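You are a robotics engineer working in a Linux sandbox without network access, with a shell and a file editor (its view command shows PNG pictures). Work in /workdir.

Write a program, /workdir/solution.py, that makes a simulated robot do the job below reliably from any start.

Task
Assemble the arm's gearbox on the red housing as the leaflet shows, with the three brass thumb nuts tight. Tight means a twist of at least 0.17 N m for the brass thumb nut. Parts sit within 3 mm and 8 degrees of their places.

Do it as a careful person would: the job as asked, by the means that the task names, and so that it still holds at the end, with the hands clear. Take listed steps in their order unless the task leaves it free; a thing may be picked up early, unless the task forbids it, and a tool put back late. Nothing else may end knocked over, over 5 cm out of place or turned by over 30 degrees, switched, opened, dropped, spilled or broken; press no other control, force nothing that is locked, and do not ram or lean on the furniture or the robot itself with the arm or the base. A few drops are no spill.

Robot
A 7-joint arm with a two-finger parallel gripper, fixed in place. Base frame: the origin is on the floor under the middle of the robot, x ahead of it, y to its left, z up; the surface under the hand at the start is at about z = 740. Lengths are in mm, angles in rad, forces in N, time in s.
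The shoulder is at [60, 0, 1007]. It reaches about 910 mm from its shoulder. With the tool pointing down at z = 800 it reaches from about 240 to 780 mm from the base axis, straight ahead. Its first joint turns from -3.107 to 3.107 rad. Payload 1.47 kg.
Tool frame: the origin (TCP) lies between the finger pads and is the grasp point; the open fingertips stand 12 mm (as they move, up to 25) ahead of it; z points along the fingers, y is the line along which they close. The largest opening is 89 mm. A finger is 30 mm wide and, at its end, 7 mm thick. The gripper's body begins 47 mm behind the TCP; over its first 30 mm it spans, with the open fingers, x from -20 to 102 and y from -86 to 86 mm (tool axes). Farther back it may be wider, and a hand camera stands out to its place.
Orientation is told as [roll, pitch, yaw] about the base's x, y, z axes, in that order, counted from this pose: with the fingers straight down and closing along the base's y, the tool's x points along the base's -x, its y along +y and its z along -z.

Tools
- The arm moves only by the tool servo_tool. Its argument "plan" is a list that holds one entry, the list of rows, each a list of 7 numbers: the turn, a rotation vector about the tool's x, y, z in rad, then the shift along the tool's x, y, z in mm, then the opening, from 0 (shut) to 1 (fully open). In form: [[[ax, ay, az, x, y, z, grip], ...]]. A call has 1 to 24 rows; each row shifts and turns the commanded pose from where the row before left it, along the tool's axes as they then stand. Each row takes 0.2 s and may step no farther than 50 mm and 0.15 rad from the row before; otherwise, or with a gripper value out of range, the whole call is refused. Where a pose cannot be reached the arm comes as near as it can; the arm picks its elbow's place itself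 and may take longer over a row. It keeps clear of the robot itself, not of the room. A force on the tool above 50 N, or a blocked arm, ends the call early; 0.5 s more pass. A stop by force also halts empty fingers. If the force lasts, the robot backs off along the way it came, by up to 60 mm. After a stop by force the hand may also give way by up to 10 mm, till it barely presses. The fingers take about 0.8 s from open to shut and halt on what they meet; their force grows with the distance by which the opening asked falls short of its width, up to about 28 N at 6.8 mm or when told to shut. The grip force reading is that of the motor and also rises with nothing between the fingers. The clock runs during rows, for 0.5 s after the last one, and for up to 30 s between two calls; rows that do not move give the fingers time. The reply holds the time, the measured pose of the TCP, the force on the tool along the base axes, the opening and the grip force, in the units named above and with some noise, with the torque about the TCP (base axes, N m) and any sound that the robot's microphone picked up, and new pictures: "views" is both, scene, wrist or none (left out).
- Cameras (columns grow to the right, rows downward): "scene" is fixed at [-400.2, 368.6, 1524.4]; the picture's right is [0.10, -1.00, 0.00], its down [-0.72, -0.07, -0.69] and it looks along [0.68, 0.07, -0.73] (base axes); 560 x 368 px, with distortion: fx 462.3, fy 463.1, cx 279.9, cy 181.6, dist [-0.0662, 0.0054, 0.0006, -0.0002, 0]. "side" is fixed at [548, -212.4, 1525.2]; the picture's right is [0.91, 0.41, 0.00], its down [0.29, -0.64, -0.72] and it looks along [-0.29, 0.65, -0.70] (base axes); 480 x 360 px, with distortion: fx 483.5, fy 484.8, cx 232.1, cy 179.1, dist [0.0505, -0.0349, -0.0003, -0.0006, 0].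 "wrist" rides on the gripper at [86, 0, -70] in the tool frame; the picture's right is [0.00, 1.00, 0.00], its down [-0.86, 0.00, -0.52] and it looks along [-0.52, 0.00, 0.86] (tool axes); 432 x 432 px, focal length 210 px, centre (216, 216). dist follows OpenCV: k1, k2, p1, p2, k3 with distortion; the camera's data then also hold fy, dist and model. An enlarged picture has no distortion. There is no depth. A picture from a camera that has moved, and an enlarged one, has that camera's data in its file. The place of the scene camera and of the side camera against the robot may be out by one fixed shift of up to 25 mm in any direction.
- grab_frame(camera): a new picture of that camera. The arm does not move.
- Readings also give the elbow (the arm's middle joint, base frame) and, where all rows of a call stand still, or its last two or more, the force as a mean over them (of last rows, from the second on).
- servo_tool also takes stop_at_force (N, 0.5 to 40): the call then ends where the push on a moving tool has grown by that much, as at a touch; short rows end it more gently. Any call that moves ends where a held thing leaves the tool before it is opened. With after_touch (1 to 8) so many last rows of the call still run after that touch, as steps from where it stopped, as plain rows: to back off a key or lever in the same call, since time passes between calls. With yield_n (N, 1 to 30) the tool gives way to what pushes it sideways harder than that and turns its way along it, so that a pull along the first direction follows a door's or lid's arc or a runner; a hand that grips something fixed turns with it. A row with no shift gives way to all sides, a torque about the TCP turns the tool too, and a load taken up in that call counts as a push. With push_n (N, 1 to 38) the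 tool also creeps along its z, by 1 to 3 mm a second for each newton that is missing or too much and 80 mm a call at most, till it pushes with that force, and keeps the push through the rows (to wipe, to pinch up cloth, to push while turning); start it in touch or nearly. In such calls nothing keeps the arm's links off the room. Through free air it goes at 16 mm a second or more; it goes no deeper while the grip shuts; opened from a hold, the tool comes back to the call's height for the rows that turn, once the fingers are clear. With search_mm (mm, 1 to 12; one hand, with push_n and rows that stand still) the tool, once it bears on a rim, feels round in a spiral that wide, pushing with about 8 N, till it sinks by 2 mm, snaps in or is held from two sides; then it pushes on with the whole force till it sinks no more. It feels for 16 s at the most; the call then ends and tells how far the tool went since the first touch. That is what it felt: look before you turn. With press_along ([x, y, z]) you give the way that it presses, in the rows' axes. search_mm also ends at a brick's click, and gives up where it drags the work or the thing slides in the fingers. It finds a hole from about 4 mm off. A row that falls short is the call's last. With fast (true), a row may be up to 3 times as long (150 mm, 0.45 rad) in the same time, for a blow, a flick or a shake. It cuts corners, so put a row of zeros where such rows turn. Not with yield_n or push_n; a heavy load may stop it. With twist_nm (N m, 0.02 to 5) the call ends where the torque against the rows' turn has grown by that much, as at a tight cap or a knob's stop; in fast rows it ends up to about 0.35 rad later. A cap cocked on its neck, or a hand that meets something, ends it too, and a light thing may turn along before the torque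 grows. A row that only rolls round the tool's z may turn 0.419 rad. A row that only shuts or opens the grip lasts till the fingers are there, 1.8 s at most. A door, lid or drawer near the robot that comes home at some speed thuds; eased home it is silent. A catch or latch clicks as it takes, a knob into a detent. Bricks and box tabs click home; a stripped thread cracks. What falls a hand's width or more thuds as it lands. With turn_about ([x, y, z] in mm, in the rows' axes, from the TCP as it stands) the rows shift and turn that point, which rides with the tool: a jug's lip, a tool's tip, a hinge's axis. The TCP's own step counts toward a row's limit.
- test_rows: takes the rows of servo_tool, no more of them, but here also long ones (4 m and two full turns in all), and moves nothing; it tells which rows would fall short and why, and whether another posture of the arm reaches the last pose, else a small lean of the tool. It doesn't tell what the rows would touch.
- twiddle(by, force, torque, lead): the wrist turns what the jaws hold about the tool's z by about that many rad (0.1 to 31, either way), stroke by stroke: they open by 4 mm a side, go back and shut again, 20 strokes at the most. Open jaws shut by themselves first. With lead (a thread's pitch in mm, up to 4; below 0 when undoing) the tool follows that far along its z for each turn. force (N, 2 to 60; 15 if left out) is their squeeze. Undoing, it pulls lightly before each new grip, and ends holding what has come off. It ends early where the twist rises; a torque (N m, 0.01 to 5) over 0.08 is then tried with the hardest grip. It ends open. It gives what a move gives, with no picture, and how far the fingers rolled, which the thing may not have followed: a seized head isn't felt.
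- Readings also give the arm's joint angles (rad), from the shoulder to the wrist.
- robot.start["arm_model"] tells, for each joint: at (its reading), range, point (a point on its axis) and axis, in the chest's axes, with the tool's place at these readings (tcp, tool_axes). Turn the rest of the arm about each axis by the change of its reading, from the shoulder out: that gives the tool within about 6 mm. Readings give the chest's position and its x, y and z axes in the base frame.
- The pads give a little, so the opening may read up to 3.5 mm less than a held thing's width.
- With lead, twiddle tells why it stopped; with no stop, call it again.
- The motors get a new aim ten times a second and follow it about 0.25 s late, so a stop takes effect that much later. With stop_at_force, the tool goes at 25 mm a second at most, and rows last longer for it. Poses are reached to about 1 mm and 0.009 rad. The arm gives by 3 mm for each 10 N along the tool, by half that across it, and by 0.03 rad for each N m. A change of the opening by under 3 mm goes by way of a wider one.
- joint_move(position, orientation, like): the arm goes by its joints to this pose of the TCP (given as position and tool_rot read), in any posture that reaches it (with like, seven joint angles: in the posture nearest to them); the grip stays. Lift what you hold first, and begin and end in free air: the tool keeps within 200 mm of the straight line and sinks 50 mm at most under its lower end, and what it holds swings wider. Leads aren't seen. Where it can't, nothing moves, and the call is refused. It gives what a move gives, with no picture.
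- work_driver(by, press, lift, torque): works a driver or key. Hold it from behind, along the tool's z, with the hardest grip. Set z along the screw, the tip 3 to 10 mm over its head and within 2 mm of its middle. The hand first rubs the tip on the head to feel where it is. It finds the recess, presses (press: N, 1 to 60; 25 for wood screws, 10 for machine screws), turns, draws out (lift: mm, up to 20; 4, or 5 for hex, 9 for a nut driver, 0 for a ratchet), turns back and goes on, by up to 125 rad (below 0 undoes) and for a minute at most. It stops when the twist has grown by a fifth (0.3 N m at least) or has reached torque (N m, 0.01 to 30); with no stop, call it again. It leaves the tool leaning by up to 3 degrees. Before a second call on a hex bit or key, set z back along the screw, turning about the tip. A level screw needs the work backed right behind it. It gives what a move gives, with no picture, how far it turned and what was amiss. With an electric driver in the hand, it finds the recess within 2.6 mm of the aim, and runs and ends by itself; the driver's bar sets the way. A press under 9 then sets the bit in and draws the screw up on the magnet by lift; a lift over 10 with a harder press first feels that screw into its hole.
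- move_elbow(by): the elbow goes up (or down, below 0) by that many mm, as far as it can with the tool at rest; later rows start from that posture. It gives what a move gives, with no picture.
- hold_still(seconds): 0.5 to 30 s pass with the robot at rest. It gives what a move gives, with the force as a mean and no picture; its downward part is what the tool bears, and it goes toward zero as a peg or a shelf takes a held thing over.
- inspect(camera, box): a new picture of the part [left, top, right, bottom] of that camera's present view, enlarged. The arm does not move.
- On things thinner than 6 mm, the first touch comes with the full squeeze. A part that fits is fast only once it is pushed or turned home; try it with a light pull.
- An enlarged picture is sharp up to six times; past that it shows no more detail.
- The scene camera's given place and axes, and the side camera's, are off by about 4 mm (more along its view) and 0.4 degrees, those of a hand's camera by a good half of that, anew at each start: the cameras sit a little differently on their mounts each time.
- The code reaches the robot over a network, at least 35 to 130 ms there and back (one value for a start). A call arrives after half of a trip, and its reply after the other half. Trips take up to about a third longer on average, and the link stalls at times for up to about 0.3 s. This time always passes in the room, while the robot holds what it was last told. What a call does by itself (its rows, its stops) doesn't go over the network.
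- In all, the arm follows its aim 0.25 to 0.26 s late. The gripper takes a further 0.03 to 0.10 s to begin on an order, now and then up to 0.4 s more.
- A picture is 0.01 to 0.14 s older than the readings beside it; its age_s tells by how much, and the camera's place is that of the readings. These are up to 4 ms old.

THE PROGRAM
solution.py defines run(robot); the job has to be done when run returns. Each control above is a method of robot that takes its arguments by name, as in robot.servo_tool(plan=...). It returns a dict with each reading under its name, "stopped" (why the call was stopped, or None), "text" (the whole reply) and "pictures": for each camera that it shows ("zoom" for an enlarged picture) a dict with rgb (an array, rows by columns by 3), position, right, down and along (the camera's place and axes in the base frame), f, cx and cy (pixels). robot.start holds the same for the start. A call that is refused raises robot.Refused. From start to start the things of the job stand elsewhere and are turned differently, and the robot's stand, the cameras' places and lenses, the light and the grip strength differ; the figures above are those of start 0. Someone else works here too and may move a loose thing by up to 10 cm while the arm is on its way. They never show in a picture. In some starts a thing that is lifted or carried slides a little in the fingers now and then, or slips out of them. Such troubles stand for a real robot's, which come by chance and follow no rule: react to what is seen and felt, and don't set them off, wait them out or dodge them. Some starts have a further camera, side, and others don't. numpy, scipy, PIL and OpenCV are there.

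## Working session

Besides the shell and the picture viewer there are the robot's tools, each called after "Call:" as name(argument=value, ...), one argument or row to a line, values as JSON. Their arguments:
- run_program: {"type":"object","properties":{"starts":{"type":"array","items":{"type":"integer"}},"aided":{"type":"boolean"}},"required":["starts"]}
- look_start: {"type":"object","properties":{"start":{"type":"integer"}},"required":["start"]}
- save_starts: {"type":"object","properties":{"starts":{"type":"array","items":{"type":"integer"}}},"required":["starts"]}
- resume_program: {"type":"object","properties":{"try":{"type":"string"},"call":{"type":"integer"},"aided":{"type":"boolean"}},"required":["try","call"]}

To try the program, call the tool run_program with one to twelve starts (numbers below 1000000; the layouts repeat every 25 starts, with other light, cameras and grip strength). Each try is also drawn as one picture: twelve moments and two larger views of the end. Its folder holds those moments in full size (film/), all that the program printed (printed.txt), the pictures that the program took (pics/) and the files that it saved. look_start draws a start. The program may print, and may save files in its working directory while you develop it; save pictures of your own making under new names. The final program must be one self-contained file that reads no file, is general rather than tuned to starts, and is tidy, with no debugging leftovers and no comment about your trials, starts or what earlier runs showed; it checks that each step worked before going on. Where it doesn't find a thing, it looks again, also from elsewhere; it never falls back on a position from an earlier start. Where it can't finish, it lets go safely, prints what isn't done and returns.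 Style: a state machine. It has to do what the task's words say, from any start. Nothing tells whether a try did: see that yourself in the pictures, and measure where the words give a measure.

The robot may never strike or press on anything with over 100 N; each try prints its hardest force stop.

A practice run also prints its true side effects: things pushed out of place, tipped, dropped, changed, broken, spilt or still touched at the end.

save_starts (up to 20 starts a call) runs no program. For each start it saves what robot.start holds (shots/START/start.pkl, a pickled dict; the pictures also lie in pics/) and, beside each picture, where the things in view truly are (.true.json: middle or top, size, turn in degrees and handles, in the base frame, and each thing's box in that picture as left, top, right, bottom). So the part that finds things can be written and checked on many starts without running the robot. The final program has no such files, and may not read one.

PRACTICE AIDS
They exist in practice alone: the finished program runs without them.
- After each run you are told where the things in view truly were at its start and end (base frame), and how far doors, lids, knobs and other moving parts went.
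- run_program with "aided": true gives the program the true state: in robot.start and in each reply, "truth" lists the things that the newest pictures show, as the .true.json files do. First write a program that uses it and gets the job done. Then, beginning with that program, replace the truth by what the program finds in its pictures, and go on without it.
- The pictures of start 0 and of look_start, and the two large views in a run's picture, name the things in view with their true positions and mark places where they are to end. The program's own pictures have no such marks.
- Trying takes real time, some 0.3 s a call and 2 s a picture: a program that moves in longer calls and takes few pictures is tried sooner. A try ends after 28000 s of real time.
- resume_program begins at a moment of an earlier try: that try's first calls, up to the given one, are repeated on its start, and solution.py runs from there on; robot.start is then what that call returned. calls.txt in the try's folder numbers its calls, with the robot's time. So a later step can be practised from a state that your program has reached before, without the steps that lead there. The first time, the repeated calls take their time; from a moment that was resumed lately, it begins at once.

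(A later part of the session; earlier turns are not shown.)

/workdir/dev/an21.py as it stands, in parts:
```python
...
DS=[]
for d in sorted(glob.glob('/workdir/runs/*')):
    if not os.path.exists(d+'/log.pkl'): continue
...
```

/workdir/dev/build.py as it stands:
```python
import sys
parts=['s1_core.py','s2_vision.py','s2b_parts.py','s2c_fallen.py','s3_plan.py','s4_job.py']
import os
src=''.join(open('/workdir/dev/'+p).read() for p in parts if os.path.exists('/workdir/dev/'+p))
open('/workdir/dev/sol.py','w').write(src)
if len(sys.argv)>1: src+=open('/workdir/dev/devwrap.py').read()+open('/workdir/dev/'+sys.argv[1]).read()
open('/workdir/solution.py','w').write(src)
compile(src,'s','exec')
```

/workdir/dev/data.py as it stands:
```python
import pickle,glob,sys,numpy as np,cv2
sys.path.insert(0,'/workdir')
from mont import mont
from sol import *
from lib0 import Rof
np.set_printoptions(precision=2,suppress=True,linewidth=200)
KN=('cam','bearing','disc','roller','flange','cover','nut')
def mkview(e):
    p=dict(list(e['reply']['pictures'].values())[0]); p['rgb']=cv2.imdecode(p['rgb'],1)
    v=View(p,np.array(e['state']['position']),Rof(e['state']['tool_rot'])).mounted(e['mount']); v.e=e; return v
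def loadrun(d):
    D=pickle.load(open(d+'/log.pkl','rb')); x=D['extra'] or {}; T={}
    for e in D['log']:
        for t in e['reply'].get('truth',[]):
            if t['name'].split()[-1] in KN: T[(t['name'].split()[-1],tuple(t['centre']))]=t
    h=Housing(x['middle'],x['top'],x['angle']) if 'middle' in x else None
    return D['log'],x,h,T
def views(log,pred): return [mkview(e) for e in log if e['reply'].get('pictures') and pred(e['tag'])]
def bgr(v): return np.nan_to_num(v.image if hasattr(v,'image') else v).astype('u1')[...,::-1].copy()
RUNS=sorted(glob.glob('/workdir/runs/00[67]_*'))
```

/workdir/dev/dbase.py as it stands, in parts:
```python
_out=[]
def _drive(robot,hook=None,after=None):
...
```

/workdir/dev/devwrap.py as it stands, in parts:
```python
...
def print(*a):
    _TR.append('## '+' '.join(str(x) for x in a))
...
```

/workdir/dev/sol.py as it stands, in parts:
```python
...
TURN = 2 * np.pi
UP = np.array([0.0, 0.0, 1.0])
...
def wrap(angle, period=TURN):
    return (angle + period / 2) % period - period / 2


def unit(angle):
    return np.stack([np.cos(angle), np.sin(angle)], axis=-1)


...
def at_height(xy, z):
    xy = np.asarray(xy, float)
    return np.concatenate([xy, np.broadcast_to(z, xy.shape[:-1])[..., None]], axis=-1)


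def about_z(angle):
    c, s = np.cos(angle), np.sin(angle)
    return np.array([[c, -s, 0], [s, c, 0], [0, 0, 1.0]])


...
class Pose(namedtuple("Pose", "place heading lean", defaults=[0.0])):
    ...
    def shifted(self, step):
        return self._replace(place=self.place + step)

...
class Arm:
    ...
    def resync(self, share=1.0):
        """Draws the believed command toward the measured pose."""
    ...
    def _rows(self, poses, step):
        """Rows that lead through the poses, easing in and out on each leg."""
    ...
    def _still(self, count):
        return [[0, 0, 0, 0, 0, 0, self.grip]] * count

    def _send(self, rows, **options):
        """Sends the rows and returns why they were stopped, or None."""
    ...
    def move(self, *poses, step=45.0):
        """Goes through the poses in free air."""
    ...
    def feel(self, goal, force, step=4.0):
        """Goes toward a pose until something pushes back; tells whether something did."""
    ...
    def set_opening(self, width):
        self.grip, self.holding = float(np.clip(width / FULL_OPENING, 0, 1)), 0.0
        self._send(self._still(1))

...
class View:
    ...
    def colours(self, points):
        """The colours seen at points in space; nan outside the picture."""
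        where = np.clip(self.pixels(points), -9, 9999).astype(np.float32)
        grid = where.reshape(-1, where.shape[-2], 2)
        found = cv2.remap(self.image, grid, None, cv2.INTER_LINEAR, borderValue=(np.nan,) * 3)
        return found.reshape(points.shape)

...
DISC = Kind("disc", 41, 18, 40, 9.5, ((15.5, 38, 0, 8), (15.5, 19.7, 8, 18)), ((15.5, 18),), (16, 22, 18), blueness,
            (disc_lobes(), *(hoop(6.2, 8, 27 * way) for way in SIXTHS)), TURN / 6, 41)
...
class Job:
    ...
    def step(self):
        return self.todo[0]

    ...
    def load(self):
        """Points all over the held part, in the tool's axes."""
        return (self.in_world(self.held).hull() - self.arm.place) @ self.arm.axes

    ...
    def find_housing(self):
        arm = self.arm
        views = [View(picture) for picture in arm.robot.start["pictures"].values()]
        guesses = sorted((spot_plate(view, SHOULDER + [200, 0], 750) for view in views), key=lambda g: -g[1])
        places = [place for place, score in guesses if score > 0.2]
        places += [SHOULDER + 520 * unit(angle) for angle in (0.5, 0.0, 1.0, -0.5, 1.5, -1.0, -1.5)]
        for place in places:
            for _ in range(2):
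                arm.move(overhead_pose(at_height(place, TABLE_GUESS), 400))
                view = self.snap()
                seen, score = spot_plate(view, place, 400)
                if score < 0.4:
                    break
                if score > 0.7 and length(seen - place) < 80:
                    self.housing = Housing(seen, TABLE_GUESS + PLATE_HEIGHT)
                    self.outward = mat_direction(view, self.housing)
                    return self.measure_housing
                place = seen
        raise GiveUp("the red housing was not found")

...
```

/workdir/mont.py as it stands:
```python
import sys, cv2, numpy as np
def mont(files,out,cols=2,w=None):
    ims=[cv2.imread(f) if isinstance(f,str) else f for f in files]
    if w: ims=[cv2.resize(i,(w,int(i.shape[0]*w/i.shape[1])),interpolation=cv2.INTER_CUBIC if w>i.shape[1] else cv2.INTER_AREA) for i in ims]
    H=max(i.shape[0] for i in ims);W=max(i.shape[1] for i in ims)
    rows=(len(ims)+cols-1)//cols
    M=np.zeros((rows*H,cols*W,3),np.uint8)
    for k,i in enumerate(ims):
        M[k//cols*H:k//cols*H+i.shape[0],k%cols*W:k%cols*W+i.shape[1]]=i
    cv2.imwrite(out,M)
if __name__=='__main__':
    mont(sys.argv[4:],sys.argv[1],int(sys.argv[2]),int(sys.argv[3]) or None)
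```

View /workdir/tmp.png

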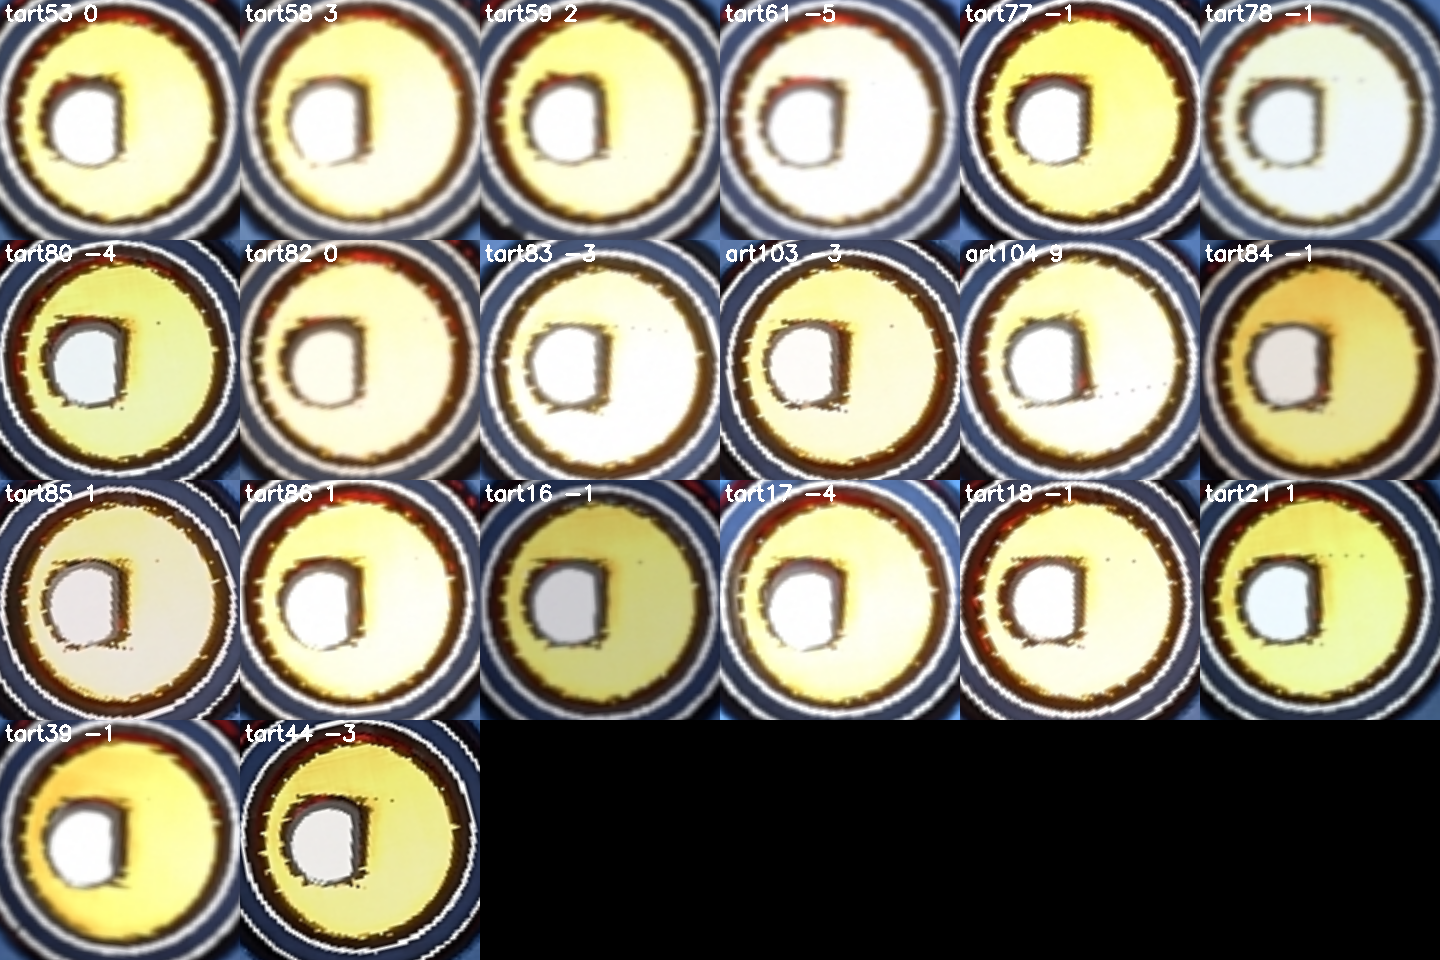

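```bash
cd /workdir/dev; cat > an23.py <<'E'
from data import *
DS=pickle.load(open('camds.pkl','rb'))
def cam_turn(view, mid, top, facing, half=2.6, frac=0.5, ch=1):
    inward, across = np.arange(6.5, 2.0, -0.05), np.linspace(-half, half, 27)
    grid = mid + inward[:, None] * unit(facing) + across[:, None, None] * unit(facing + TURN / 4)
    shade = view.colours(at_height(grid, top + 12.0))[..., ch]
    shade = shade/np.median(shade[:, :10])
    low=shade.min(axis=1).mean()
    thr=low+(1-low)*frac
    first=(shade<thr).argmax(axis=1)
    first=np.maximum(first,1); r=np.arange(len(first))
    a,b=shade[r,first-1],shade[r,first]
    edge=inward[first-1]-0.05*np.clip((a-thr)/(a-b+1e-6),0,1)
    fit=least_squares(lambda x: x[0]+x[1]*across-edge,[edge.mean(),0],loss='soft_l1',f_scale=0.05)
    return -np.arctan(fit.x[1]), fit.x[0], np.abs(fit.fun).mean()
V=[(name,tag,t,mkview(e),mid,top,ang,flat) for name,tag,t,e,mid,top,ang,flat in DS if t]
for tag0 in('cam','disc'):
  for half in (2.0,2.4,2.8,3.2):
    for frac in (.3,.5,.7):
        E=[]
        for name,tag,t,v,mid,top,ang,flat in V:
            if tag!=tag0: continue
            a,d,r=cam_turn(v,mid,top,ang,half,frac)
            E.append(np.degrees(wrap(a+ang-np.radians(t['yaw']))))
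        E=np.array(E); print(tag0,half,frac,f'{E.mean():.2f} {E.std():.2f} {abs(E).max():.1f}')
for name,tag,t,v,mid,top,ang,flat in V:
    a,d,r=cam_turn(v,mid,top,ang,2.8,.5); nom=np.radians(round(np.degrees(ang)/45)*45)
    print(name,tag,f"true {np.degrees(wrap(np.radians(t['yaw'])-nom)):.0f} meas {np.degrees(a+ang-nom):.1f} d {d:.2f} r {r:.3f} off {(np.array(t['centre'][:2])-mid)@about_z(nom)[:2,:2]}")
E
OMP_NUM_THREADS=1 python3 an23.py
```

```text
cam 2.0 0.3 -1.06 0.82 2.5
cam 2.0 0.5 -0.84 0.68 1.9
cam 2.0 0.7 -1.01 0.92 3.1
cam 2.4 0.3 -1.20 0.75 2.7
cam 2.4 0.5 -0.98 0.63 2.2
cam 2.4 0.7 -1.19 0.95 3.4
cam 2.8 0.3 -1.33 0.72 2.9
cam 2.8 0.5 -1.13 0.61 2.1
cam 2.8 0.7 -1.39 1.01 4.1
cam 3.2 0.3 -1.27 0.73 2.8
cam 3.2 0.5 -1.15 0.64 2.3
cam 3.2 0.7 -1.45 1.02 4.2
disc 2.0 0.3 -0.52 0.51 1.3
disc 2.0 0.5 -0.50 0.52 1.4
disc 2.0 0.7 -0.56 0.63 1.8
disc 2.4 0.3 -0.70 0.49 1.6
disc 2.4 0.5 -0.67 0.51 1.6
disc 2.4 0.7 -0.74 0.63 2.3
disc 2.8 0.3 -0.79 0.56 1.9
disc 2.8 0.5 -0.79 0.56 1.8
disc 2.8 0.7 -0.93 0.70 2.2
disc 3.2 0.3 -0.81 0.73 2.1
disc 3.2 0.5 -0.84 0.65 2.0
disc 3.2 0.7 -0.97 0.77 2.3
016_start53 cam true 0 meas -0.9 d 3.74 r 0.021 off [ 3.03 -0.18]
016_start53 disc true 0 meas 0.1 d 3.39 r 0.033 off [2.32 0.52]
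016_start58 cam true 3 meas 1.0 d 4.18 r 0.043 off [3.29 0.11]
016_start58 disc true 3 meas 1.4 d 3.98 r 0.034 off [3.29 0.11]
016_start59 cam true 0 meas -1.0 d 4.19 r 0.024 off [3.41 0.04]
016_start59 disc true 2 meas 1.9 d 3.69 r 0.021 off [2.71 0.75]
016_start60 cam true -1 meas -3.1 d 4.29 r 0.023 off [3.08 0.01]
016_start61 cam true -5 meas -5.1 d 3.95 r 0.017 off [ 3.26 -0.19]
016_start61 disc true -5 meas -5.2 d 3.37 r 0.017 off [ 3.26 -0.19]
016_start75 cam true -2 meas -2.7 d 3.85 r 0.026 off [3.62 0.21]
017_start77 cam true -2 meas -3.6 d 4.25 r 0.047 off [2.95 0.49]
017_start77 disc true -1 meas -2.4 d 4.11 r 0.065 off [2.95 0.49]
017_start78 cam true -1 meas -1.9 d 3.92 r 0.021 off [ 3.01 -0.45]
017_start78 disc true -1 meas -1.9 d 3.32 r 0.020 off [2.31 0.26]
017_start80 cam true -9 meas -8.7 d 3.97 r 0.038 off [ 3.31 -0.6 ]
017_start80 disc true -4 meas -5.0 d 3.75 r 0.022 off [2.6 0.1]
017_start82 cam true -2 meas -2.3 d 3.85 r 0.023 off [ 3.15 -0.25]
017_start82 disc true 0 meas -0.4 d 3.47 r 0.042 off [2.44 0.46]
017_start83 cam true -3 meas -4.0 d 3.47 r 0.021 off [ 3.19 -0.1 ]
017_start83 disc true -3 meas -2.9 d 4.02 r 0.056 off [ 3.19 -1.1 ]
019_start102 cam true 0 meas -1.2 d 4.13 r 0.033 off [2.88 0.45]
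019_start103 cam true -1 meas -2.7 d 4.08 r 0.028 off [ 3.14 -0.43]
019_start103 disc true -3 meas -3.2 d 3.94 r 0.023 off [ 3.14 -0.43]
019_start104 cam true 1 meas 0.1 d 3.92 r 0.024 off [ 2.92 -0.55]
019_start104 disc true 9 meas 8.1 d 3.88 r 0.024 off [3.63 0.16]
019_start84 cam true -1 meas -2.0 d 3.69 r 0.026 off [ 2.69 -0.8 ]
019_start84 disc true -1 meas -2.2 d 4.16 r 0.040 off [ 3.4 -0.1]
019_start85 cam true -2 meas -3.8 d 4.26 r 0.031 off [3.16 0.06]
019_start85 disc true 1 meas -0.2 d 3.79 r 0.027 off [3.16 0.06]
019_start86 cam true 0 meas -1.1 d 4.16 r 0.023 off [ 3.22 -0.  ]
019_start86 disc true 1 meas 0.2 d 3.29 r 0.051 off [ 3.22 -0.  ]
024_start16 cam true -2 meas -3.3 d 3.80 r 0.026 off [ 2.93 -0.4 ]
024_start16 disc true -1 meas -2.8 d 3.82 r 0.041 off [ 2.93 -0.4 ]
024_start17 cam true 0 meas -1.9 d 3.49 r 0.040 off [ 3.03 -0.12]
024_start17 disc true -4 meas -4.2 d 3.48 r 0.020 off [ 3.03 -0.12]
024_start18 cam true -2 meas -3.2 d 3.88 r 0.018 off [3.17 0.16]
024_start18 disc true -1 meas -2.2 d 3.47 r 0.035 off [2.17 0.16]
024_start21 cam true -2 meas -3.4 d 3.56 r 0.027 off [ 2.67 -0.83]
024_start21 disc true 1 meas -0.3 d 3.18 r 0.045 off [2.67 0.59]
024_start39 cam true -6 meas -6.3 d 4.10 r 0.046 off [3.13 0.36]
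024_start39 disc true -1 meas -1.5 d 3.79 r 0.033 off [3.13 0.36]
024_start44 cam true -1 meas -2.7 d 4.21 r 0.043 off [ 3.24 -0.09]
024_start44 disc true -3 meas -4.2 d 3.73 r 0.056 off [ 3.24 -0.09]
```

```bash
cd /workdir/dev; cat > d7x.py <<'E'
def run(robot):
    res=[]
    def hook(job,rec,state):
        if state==job.release and job.step.kind is DISC:
            arm=job.arm; nom=round(np.degrees(job.housing.angle)/45)*45
            def yaw(tag):
                rec.tag='x '+tag; r=rec.grab_frame(camera='wrist')
                t=[t for t in r['truth'] if t['name']=='brass cam']
                return f"{np.degrees(wrap(np.radians(t[0]['yaw']-nom))):.0f}" if t else '?'
            mid=job.goal.shifted(1.5*UP); u=at_height(unit(job.flat),0.); w=at_height(unit(job.flat+TURN/4),0.)
            out=[yaw('start')]
            arm.resync(); arm.move(mid,step=5)
            for s,f in ((1,2),(-1,2),(1,4),(-1,4),(1,8),(-1,8)):
                o=[f'| s{s} f{f}:']
                arm.feel(mid.shifted(s*4*w),4,step=1); o.append(yaw('side'))
                arm.move(mid,step=5); o.append(yaw('back'))
                arm.feel(mid.shifted(-4*u),f,step=1); o.append('push '+yaw('push'))
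                p=arm.pose
                arm._send(arm._rows([p.shifted(3*UP),p],2)+arm._still(1)); o.append(yaw('wig'))
                arm.move(mid,step=5); o.append(yaw('back'))
                out+=o
            _out.append(' '.join(out)); job.todo=[]; arm.set_opening(50); return job.park
    _drive(robot,hook)
E
cat dbase.py d7x.py > d7.py; python3 build.py d7.py
```

```text
(no output)
```

Call:
run_program(
  starts=[16,17,18,39],
  aided=true,
)

```text
start 16: the program ran to its end; ended at 213 s after 148 calls; force stops 0; side effects: none; picture: runs/025_start16/film.png
truly, at the start (base frame, mm): brass cam middle [301.0, 236.0, 746.0], turned 43.0 degrees; ball bearing middle [62.0, 495.0, 746.0], turned 113.0 degrees; lobed disc middle [418.0, 144.0, 749.0], turned 8.0 degrees; roller middle [475.0, 392.0, 750.0], turned 108.0 degrees; roller middle [301.0, 510.0, 750.0], turned -25.0 degrees; roller middle [215.0, 621.0, 750.0], turned 23.0 degrees; roller middle [181.0, 538.0, 750.0], turned 113.0 degrees; roller middle [226.0, 460.0, 750.0], turned 131.0 degrees; roller middle [323.0, 307.0, 750.0], turned 82.0 degrees; roller middle [149.0, 617.0, 750.0], turned -38.0 degrees; output flange middle [503.0, 49.0, 764.0], turned 138.0 degrees; spoked cover middle [639.0, 193.0, 748.0], turned -128.0 degrees; brass thumb nut middle [453.0, 449.0, 747.0], turned 41.0 degrees; brass thumb nut middle [238.0, 550.0, 747.0], turned -122.0 degrees; brass thumb nut middle [152.0, 451.0, 747.0], turned -166.0 degrees; leaflet middle [526.0, 618.0, 873.0], turned -46.0 degrees
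truly, at the end (base frame, mm): brass cam middle [375.0, 371.0, 804.0], turned -47.0 degrees; ball bearing middle [375.0, 371.0, 804.0], turned 69.0 degrees; lobed disc middle [375.0, 371.0, 807.0], turned -45.0 degrees; roller middle [475.0, 392.0, 750.0], turned 108.0 degrees; roller middle [301.0, 510.0, 750.0], turned -25.0 degrees; roller middle [215.0, 621.0, 750.0], turned 23.0 degrees; roller middle [181.0, 538.0, 750.0], turned 113.0 degrees; roller middle [226.0, 460.0, 750.0], turned 131.0 degrees; roller middle [323.0, 307.0, 750.0], turned 82.0 degrees; roller middle [149.0, 617.0, 750.0], turned -38.0 degrees; output flange middle [503.0, 49.0, 764.0], turned 138.0 degrees; spoked cover middle [639.0, 193.0, 748.0], turned -128.0 degrees; brass thumb nut middle [453.0, 449.0, 747.0], turned 41.0 degrees; brass thumb nut middle [238.0, 550.0, 747.0], turned -122.0 degrees; brass thumb nut middle [152.0, 451.0, 747.0], turned -166.0 degrees; leaflet middle [526.0, 618.0, 873.0], turned -46.0 degrees
truly, parts that move: teal mailer left inner wall turns from 90 (shut) to 0 (open) degrees: -0 at the start, -0 to -0 on the way, -0 at the end
-1 | s1 f2: 0 0 push 0 -1 -1 | s-1 f2: -1 -1 push -1 -1 -1 | s1 f4: 1 2 push 0 -1 -1 | s-1 f4: -6 -6 push -4 -4 -4 | s1 f8: -1 -1 push -1 -1 -2 | s-1 f8: -6 -6 push -5 -1 -2

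start 17: the program ran to its end; ended at 237 s after 166 calls; force stops 0; side effects: none; picture: runs/025_start17/film.png
truly, at the start (base frame, mm): brass cam middle [401.0, -650.0, 746.0], turned -117.0 degrees; ball bearing middle [372.0, -402.0, 746.0], turned -87.0 degrees; lobed disc middle [13.0, -401.0, 749.0], turned -144.0 degrees; roller middle [310.0, -536.0, 750.0], turned -56.0 degrees; roller middle [342.0, -696.0, 750.0], turned 57.0 degrees; roller middle [166.0, -686.0, 750.0], turned -105.0 degrees; roller middle [114.0, -704.0, 750.0], turned 161.0 degrees; roller middle [197.0, -633.0, 750.0], turned -158.0 degrees; roller middle [213.0, -678.0, 750.0], turned 39.0 degrees; roller middle [350.0, -446.0, 750.0], turned 125.0 degrees; output flange middle [-109.0, -376.0, 764.0], turned 36.0 degrees; spoked cover middle [-52.0, -582.0, 748.0], turned -41.0 degrees; brass thumb nut middle [69.0, -583.0, 747.0], turned 127.0 degrees; brass thumb nut middle [102.0, -359.0, 747.0], turned 94.0 degrees; brass thumb nut middle [184.0, -416.0, 747.0], turned 45.0 degrees
truly, at the end (base frame, mm): brass cam middle [147.0, -528.0, 804.0], turned 179.0 degrees; ball bearing middle [148.0, -528.0, 804.0], turned -91.0 degrees; lobed disc middle [147.0, -528.0, 807.0], turned -58.0 degrees; roller middle [310.0, -536.0, 750.0], turned -56.0 degrees; roller middle [342.0, -696.0, 750.0], turned 57.0 degrees; roller middle [166.0, -686.0, 750.0], turned -105.0 degrees; roller middle [114.0, -704.0, 750.0], turned 161.0 degrees; roller middle [197.0, -633.0, 750.0], turned -158.0 degrees; roller middle [213.0, -678.0, 750.0], turned 39.0 degrees; roller middle [350.0, -446.0, 750.0], turned 125.0 degrees; output flange middle [-109.0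, -376.0, 764.0], turned 36.0 degrees; spoked cover middle [-52.0, -582.0, 748.0], turned -41.0 degrees; brass thumb nut middle [69.0, -583.0, 747.0], turned 127.0 degrees; brass thumb nut middle [102.0, -359.0, 747.0], turned 94.0 degrees; brass thumb nut middle [184.0, -416.0, 747.0], turned 45.0 degrees
truly, parts that move: teal mailer left inner wall turns from 90 (shut) to 0 (open) degrees: -0 at the start, -0 to -0 on the way, -0 at the end
0 | s1 f2: 1 1 push 1 1 0 | s-1 f2: -2 -2 push -1 -1 -1 | s1 f4: 1 2 push -1 -1 -2 | s-1 f4: -3 -3 push -1 -1 -1 | s1 f8: 5 7 push -1 0 -2 | s-1 f8: -5 -5 push -6 -2 -1

start 18: the program ran to its end; ended at 220 s after 150 calls; force stops 0; side effects: none; picture: runs/025_start18/film.png
truly, at the start (base frame, mm): brass cam middle [528.0, 139.0, 746.0], turned -77.0 degrees; ball bearing middle [445.0, 465.0, 746.0], turned 82.0 degrees; lobed disc middle [387.0, 90.0, 749.0], turned 14.0 degrees; roller middle [415.0, 401.0, 750.0], turned -116.0 degrees; roller middle [390.0, 437.0, 750.0], turned 107.0 degrees; roller middle [676.0, 285.0, 750.0], turned 67.0 degrees; roller middle [478.0, 322.0, 750.0], turned 8.0 degrees; roller middle [387.0, 267.0, 750.0], turned -47.0 degrees; roller middle [444.0, 511.0, 750.0], turned 170.0 degrees; roller middle [394.0, 497.0, 750.0], turned 3.0 degrees; output flange middle [645.0, 115.0, 764.0], turned -74.0 degrees; spoked cover middle [640.0, -60.0, 748.0], turned -129.0 degrees; brass thumb nut middle [580.0, 428.0, 747.0], turned 177.0 degrees; brass thumb nut middle [541.0, 358.0, 747.0], turned 146.0 degrees; brass thumb nut middle [609.0, 315.0, 747.0], turned -21.0 degrees
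truly, at the end (base frame, mm): brass cam middle [527.0, 247.0, 804.0], turned -94.0 degrees; ball bearing middle [527.0, 247.0, 804.0], turned 47.0 degrees; lobed disc middle [527.0, 247.0, 807.0], turned 32.0 degrees; roller middle [415.0, 401.0, 750.0], turned -116.0 degrees; roller middle [390.0, 437.0, 750.0], turned 107.0 degrees; roller middle [676.0, 285.0, 750.0], turned 67.0 degrees; roller middle [478.0, 322.0, 750.0], turned 8.0 degrees; roller middle [387.0, 267.0, 750.0], turned -47.0 degrees; roller middle [444.0, 511.0, 750.0], turned 170.0 degrees; roller middle [394.0, 497.0, 750.0], turned 3.0 degrees; output flange middle [645.0, 115.0, 764.0], turned -74.0 degrees; spoked cover middle [640.0, -60.0, 748.0], turned -129.0 degrees; brass thumb nut middle [580.0, 428.0, 747.0], turned 177.0 degrees; brass thumb nut middle [541.0, 358.0, 747.0], turned 146.0 degrees; brass thumb nut middle [609.0, 315.0, 747.0], turned -21.0 degrees
truly, parts that move: teal mailer left inner wall turns from 90 (shut) to 0 (open) degrees: -0 at the start, -0 to -0 on the way, -0 at the end
-3 | s1 f2: -2 -2 push -1 -1 -1 | s-1 f2: -5 -5 push -4 -4 -4 | s1 f4: -1 -1 push -1 -1 -3 | s-1 f4: -6 -6 push -4 -1 -3 | s1 f8: -3 -3 push -1 -1 -1 | s-1 f8: -3 -3 push -1 -1 -4

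start 39: the program ran to its end; ended at 213 s after 147 calls; force stops 0; side effects: none; picture: runs/025_start39/film.png
truly, at the start (base frame, mm): brass cam middle [479.0, 238.0, 746.0], turned 4.0 degrees; ball bearing middle [249.0, 384.0, 746.0], turned 39.0 degrees; lobed disc middle [437.0, 144.0, 749.0], turned -125.0 degrees; roller middle [418.0, 252.0, 750.0], turned -177.0 degrees; roller middle [308.0, 426.0, 750.0], turned 114.0 degrees; roller middle [521.0, 215.0, 750.0], turned 20.0 degrees; roller middle [450.0, 430.0, 750.0], turned -6.0 degrees; roller middle [383.0, 274.0, 750.0], turned 35.0 degrees; roller middle [466.0, 598.0, 750.0], turned -95.0 degrees; roller middle [382.0, 460.0, 750.0], turned -76.0 degrees; output flange middle [570.0, 60.0, 764.0], turned 111.0 degrees; spoked cover middle [591.0, 274.0, 748.0], turned -48.0 degrees; brass thumb nut middle [536.0, 484.0, 747.0], turned -95.0 degrees; brass thumb nut middle [386.0, 603.0, 747.0], turned 4.0 degrees; brass thumb nut middle [196.0, 434.0, 747.0], turned -63.0 degrees
truly, at the end (base frame, mm): brass cam middle [481.0, 336.0, 804.0], turned -46.0 degrees; ball bearing middle [481.0, 336.0, 804.0], turned 19.0 degrees; lobed disc middle [481.0, 336.0, 807.0], turned -44.0 degrees; roller middle [418.0, 252.0, 750.0], turned -177.0 degrees; roller middle [308.0, 426.0, 750.0], turned 114.0 degrees; roller middle [521.0, 215.0, 750.0], turned 20.0 degrees; roller middle [450.0, 430.0, 750.0], turned -6.0 degrees; roller middle [383.0, 274.0, 750.0], turned 35.0 degrees; roller middle [466.0, 598.0, 750.0], turned -95.0 degrees; roller middle [382.0, 460.0, 750.0], turned -76.0 degrees; output flange middle [570.0, 60.0, 764.0], turned 111.0 degrees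; spoked cover middle [591.0, 274.0, 748.0], turned -48.0 degrees; brass thumb nut middle [536.0, 484.0, 747.0], turned -95.0 degrees; brass thumb nut middle [386.0, 603.0, 747.0], turned 4.0 degrees; brass thumb nut middle [196.0, 434.0, 747.0], turned -63.0 degrees
truly, parts that move: teal mailer left inner wall turns from 90 (shut) to 0 (open) degrees: -0 at the start, -0 to -0 on the way, -0 at the end
-4 | s1 f2: -4 -4 push -2 -1 -1 | s-1 f2: -1 -1 push -1 -1 -1 | s1 f4: 0 0 push -1 -1 -1 | s-1 f4: -1 -1 push -1 -1 -1 | s1 f8: 1 1 push 1 -1 -1 | s-1 f8: -2 -2 push -1 -1 -1
```

```bash
cd /workdir/dev; python3 build.py; cat > an24.py <<'E'
from data import *
import os
DS=pickle.load(open('camds.pkl','rb'))
def edge_slant(view, middle, z, facing, start, end, half):
    along, across = np.linspace(start, end, 200), np.linspace(-half, half, 24)
    grid = middle + along[:, None] * unit(facing) + across[:, None, None] * unit(facing + TURN / 4)
    shade = view.colours(at_height(grid, z))[..., 1]
    dark = shade < (np.median(shade[:, :40]) + shade.min(axis=1).mean()) / 2
    edge = along[dark.argmax(axis=1)]
    if MODE: return -np.arctan(np.median((edge[12:] - edge[:12]) / (across[12:] - across[:12])))
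    return -np.arctan(np.polyfit(across,edge,1)[0])
V=[(name,tag,t,mkview(e),mid,top,ang,flat) for name,tag,t,e,mid,top,ang,flat in DS]
S=[]
for d in sorted(glob.glob('/workdir/runs/*')):
    if not os.path.exists(d+'/log.pkl') or int(d.split('/')[-1][:3])<12: continue
    try: log,x,h,T=loadrun(d)
    except Exception: continue
    es=[e for e in log if e['reply'].get('pictures') and e['tag'].startswith('measure_housing')]
    if es and h: S.append((d[14:],mkview(es[-1]),h,x['flat']))
st=lambda E: f'n{len(E)} {np.mean(E):.2f} {np.std(E):.2f} {np.abs(E).max():.1f}'
print('old flat',st([np.degrees(wrap(f-round(np.degrees(h.angle)/45)*np.pi/4)) for n,v,h,f in S]))
for MODE in(0,1):
  for half in(1.5,1.8,2.1):
    print(MODE,half,'bare',st([np.degrees(wrap(f+edge_slant(v,h.middle,h.top+24,f,0.5,4.5,half)-round(np.degrees(h.angle)/45)*np.pi/4)) for n,v,h,f in S]))
    for tag0 in('cam','disc'):
        nom=lambda ang: np.radians(round(np.degrees(ang)/45)*45)
        print('   ',tag0,'shaft',st([np.degrees(wrap(flat+edge_slant(v,mid,top+24,flat,0.5,4.0,half)-nom(ang))) for name,tag,t,v,mid,top,ang,flat in V if tag==tag0]),
          'hole',st([np.degrees(wrap(flat+edge_slant(v,mid,top+12,flat,6.5,2.5,half)-np.radians(t['yaw']))) for name,tag,t,v,mid,top,ang,flat in V if tag==tag0 and t]))
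E
OMP_NUM_THREADS=1 python3 an24.py
```

```text
old flat n58 -0.57 0.53 3.2
0 1.5 bare n58 -0.08 0.21 0.7
    cam shaft n39 -0.09 0.27 1.2 hole n23 -0.72 0.76 1.9
    disc shaft n35 -0.13 0.46 1.2 hole n20 -0.37 0.76 1.7
0 1.8 bare n58 -0.00 0.20 0.5
    cam shaft n39 -0.04 0.28 1.1 hole n23 -0.78 0.69 1.9
    disc shaft n35 -0.08 0.46 1.0 hole n20 -0.44 0.57 1.4
0 2.1 bare n58 0.08 0.19 0.6
    cam shaft n39 0.02 0.26 0.9 hole n23 -0.91 0.68 2.0
    disc shaft n35 -0.01 0.35 0.8 hole n20 -0.56 0.54 1.6
1 1.5 bare n58 -0.03 0.32 0.9
    cam shaft n39 -0.13 0.34 1.4 hole n23 -0.74 0.86 2.7
    disc shaft n35 -0.54 1.08 3.6 hole n20 -0.28 1.11 2.0
1 1.8 bare n58 -0.01 0.31 0.8
    cam shaft n39 -0.05 0.35 1.3 hole n23 -0.74 0.73 1.9
    disc shaft n35 -0.31 0.75 2.3 hole n20 -0.33 0.76 1.3
1 2.1 bare n58 0.01 0.21 0.5
    cam shaft n39 0.00 0.30 0.8 hole n23 -0.75 0.67 1.9
    disc shaft n35 -0.13 0.53 1.7 hole n20 -0.52 0.58 1.5
```

```bash
cd /workdir/dev; cat > an25.py <<'E'
from data import *
for d in sorted(glob.glob(f'/workdir/runs/025_start*'))[:2]:
    log,x,h,T=loadrun(d); R=about_z(x['flat']); print(d)
    es=[e for e in log if e['tag'] in('insert disc',) or e['tag'].startswith('x ')]
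    for e in es[:3]+es[-24:]:
        s=e['state']
        if e['name']=='grab_frame': continue
        print(e['n'],e['tag'],{k:v for k,v in e['args'].items() if k!='plan'},len(e['args'].get('plan',[[]])[0]),(np.array(s['position'])-at_height(h.middle,h.top))@R,np.array(s['wrist_force'])@R,(e['reply'].get('stopped') or '')[:40],s['time_s'])
E
OMP_NUM_THREADS=1 python3 an25.py; cat sub.py; grep -n "def plan_fetch" -A60 s3_plan.py
```

```text
/workdir/runs/025_start16
83 insert disc {'stop_at_force': 10} 13 [ 2.7   0.17 33.79] [-0.42 -0.99  5.1 ]  149.9
85 x start {} 4 [ 2.7   0.03 33.79] [0.49 1.06 3.4 ]  151.4
126 x back {'stop_at_force': 4} 7 [ 2.9   1.66 34.49] [ 0.44 -2.68  0.9 ]  187.2
128 x side {} 4 [ 2.5  -1.31 35.19] [0.07 0.07 0.  ]  188.7
130 x back {'stop_at_force': 8} 6 [ 1.36 -0.19 34.89] [ 5.01  1.66 -0.5 ]  190.5
132 x push {} 9 [ 1.15 -0.26 36.09] [4.94 1.45 2.9 ]  193.0
134 x wig {} 4 [ 1.93 -1.46 34.89] [ 0.35  1.35 -0.1 ]  194.4
136 x back {'stop_at_force': 4} 6 [ 2.64 -2.02 35.19] [ 0.56  0.85 -0.4 ] stopped in row 6: the force on the tool  196.2
138 x side {} 4 [ 2.21 -1.03 34.89] [ 0.   -0.71 -0.5 ]  197.6
140 x back {'stop_at_force': 8} 6 [ 1.78 -0.04 34.79] [ 4.18 -0.61  1.6 ]  199.5
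142 x push {} 9 [ 1.43  0.02 35.69] [ 5.17 -0.6   1.2 ]  201.9
144 x wig {} 4 [ 3.13 -0.39 34.39] [ 0.35 -0.07 -0.2 ]  203.4
146 x back {} 1 [ 3.2  -0.32 34.39] [-0.64  0.07  1.1 ]  204.4
147 x back {} 24 [ -0.57   3.55 262.09] [ 0.14 -0.42 -0.1 ]  209.8
148 x back {} 14 [ -2.56   5.52 317.39] [0.07 0.21 0.3 ]  213.2
/workdir/runs/025_start17
101 insert disc {'stop_at_force': 10} 13 [ 2.03  1.12 33.44] [ 0.  -0.1  4.2]  174.2
103 x start {} 4 [ 2.43 -1.28 33.54] [-0.3  0.5  3.1]  175.7
144 x back {'stop_at_force': 4} 7 [ 2.43  1.62 34.54] [ 0.  -0.8 -0.4] stopped in row 7: the force on the tool  212.3
146 x side {} 4 [ 2.73  0.82 35.24] [ 0.6 -0.5 -0.1]  213.9
148 x back {'stop_at_force': 8} 7 [ 0.73 -0.19 35.14] [ 2.6  0.5 -0.7]  216.0
150 x push {} 9 [ 0.73  0.01 35.44] [ 3.9  0.3 -0.1]  218.4
152 x wig {} 4 [ 2.53 -0.68 34.84] [ 0.6 -0.3  1.3]  219.9
154 x back {'stop_at_force': 4} 6 [ 2.63 -1.58 36.24] [0.3 0.3 0.6] stopped in row 5: the force on the tool  221.5
156 x side {} 2 [ 2.93 -0.58 34.84] [-0.2 -0.1 -0.4]  222.5
158 x back {'stop_at_force': 8} 7 [ 0.93 -0.49 34.64] [ 3.6  0.7 -0.1]  224.6
160 x push {} 9 [ 0.83  0.21 35.74] [ 3.7 -1.2  1.2]  227.1
162 x wig {} 4 [ 1.93 -0.38 34.44] [-0.7  0.1 -0.4]  228.5
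164 x back {} 1 [ 2.13 -0.28 34.54] [-0.2 -0.2 -0.7]  229.6
165 x back {} 24 [-116.56 -183.15  252.14] [ 0.6 -0.3 -0.2]  234.9
166 x back {} 8 [-160.72 -252.88  275.74] [-0.2  0.3  0.2]  237.1
def sub(f,a,b):
    s=open('/workdir/dev/'+f).read(); assert s.count(a)==1,(f,a,s.count(a)); open('/workdir/dev/'+f,'w').write(s.replace(a,b))
def between(f,a,b,new):
    s=open('/workdir/dev/'+f).read(); i=s.index(a); j=s.index(b,i+1) if b else len(s); open('/workdir/dev/'+f,'w').write(s[:i]+new+s[j:])
232:def plan_fetch(part, room, tried):
233-    """The best way to grip a part that has to be set down on the mat first; or None. Poses like
234-    those already tried, and a squeeze past its neighbours, come last."""
235-    def tightness(gap):
236-        return np.where(gap > -1, 0.25 * np.maximum(0, 7 - gap) + 7 * np.maximum(0, 2 - gap), np.inf)
237-
238-    housing, best, least = room.housing, None, np.inf
239-    sheltered = part.centre[2] < housing.top - 20 and length(part.centre[:2] - housing.middle) < PLATE_RADIUS + 25
240-    options = sorted(fetch_options(part, housing.table), key=lambda option: option[0].min())
241-    for (costs, poses, width, rest_lean), spare in product(options, (13, 7)):
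242-        costs = costs + 0.15 * (13 - spare) + sum(
243-            (8 if abs(poses.lean - old.lean) < 0.3 else 4) * (length(poses.place - old.place) < 25)
244-            for old in tried if abs(wrap(poses.heading - old.heading, np.pi)) < 0.3)
245-        if costs.min() >= least or not within_reach(poses._replace(place=poses.place[costs.argmin()])):
246-            continue
247-        opening = min(FULL_OPENING, round(width) + spare)
248-        slanting = abs(poses.lean) > 0.3 and (sheltered or part.tilt > 0.3 and part.kind.radius > 30)
249-        hand = hand_points(round(width), opening)
250-        grasps = Grasp(poses, width, opening, rest_lean, slanting)
251-        bounds = costs + tightness(room.clearance(poses, hand[::7], slanting))
252-        bounds = np.where(fouls(part, grasps, hand[::7]), np.inf, bounds)
253-        for k in np.argsort(bounds)[:8]:
254-            grasp = replace(grasps, pose=poses._replace(place=poses.place[k]))
255-            if bounds[k] < least and within_reach(grasp.raised(30)) and not fouls(part, grasp, hand):
256-                gaps = [room.clearance(grasp.raised(rise), hand, slanting and rise < 30)
257-                        for rise in ((0, 10, 20, 30) if slanting else (0,))]
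258-                cost = costs[k] + tightness(min(gaps))
259-                if cost < least:
260-                    best, least = grasp, cost
261-    return best
262-
263-
264-def fouls(part, grasp, hand):
265-    """Whether the hand, on its way to a grasp with one place or many, meets the part elsewhere
266-    than between the pads."""
267-    def meets(rise, points, margin):
268-        points = grasp.raised(rise).place[..., None, :] + points @ grasp.pose.axes.T
269-        return part.kind.holds((points - part.place) @ part.axes, margin).any(axis=-1)
270-
271-    if part.kind.reversible:
272-        return False
273-    outer = hand[np.abs(hand[:, 1]) > grasp.width / 2 + 2.5]
274-    return np.any([meets(0, hand, -1.0)] + [meets(rise, outer, 1.0) for rise in (-1, 6, 12, 20, 30)], axis=0)
275-
276-
277-def plan_rest(held, load, start, lean, room, outward):
278-    """A pose with this lean that sets the held part down on a free place of the mat, where it
279-    can be gripped squarely; or None. `load` holds the part's points in the tool's axes, and
280-    the hand arrives with the lean of `start`."""
281-    housing, kind = room.housing, held.kind
282-    hand = hand_points(kind.waist, kind.waist + 16)
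283-    places = [at_height(housing.middle, housing.table) + about_z(outward) @ [a, b, 0]
284-              for a in range(-110, 71, 20) for b in range(-260, 261, 20)]
285-    places = [place for place in places if length(place[:2] - housing.middle) > 125
286-              and 320 < length(place[:2] - SHOULDER) < 640]
287-    turns = np.array([-1.8, -1.5, -1.2, 1.2, 1.5, 1.8]) if lean > 0.9 else HEADINGS[::4]
288-    rise = max(-(load @ tool_axes(0.0, lean)[2]).min(), pad_drop(kind.waist, lean) + 1.5)
289-    for margin in (40, 22, 10):
290-        roomy = [place for place in places if room.free_radius(place) > kind.radius + margin]
291-        for place in sorted(roomy, key=lambda place: length(place - start.place))[:40]:
292-            for heading in sorted(azimuth(place) + turns, key=lambda heading: abs(heading - start.heading)):
```

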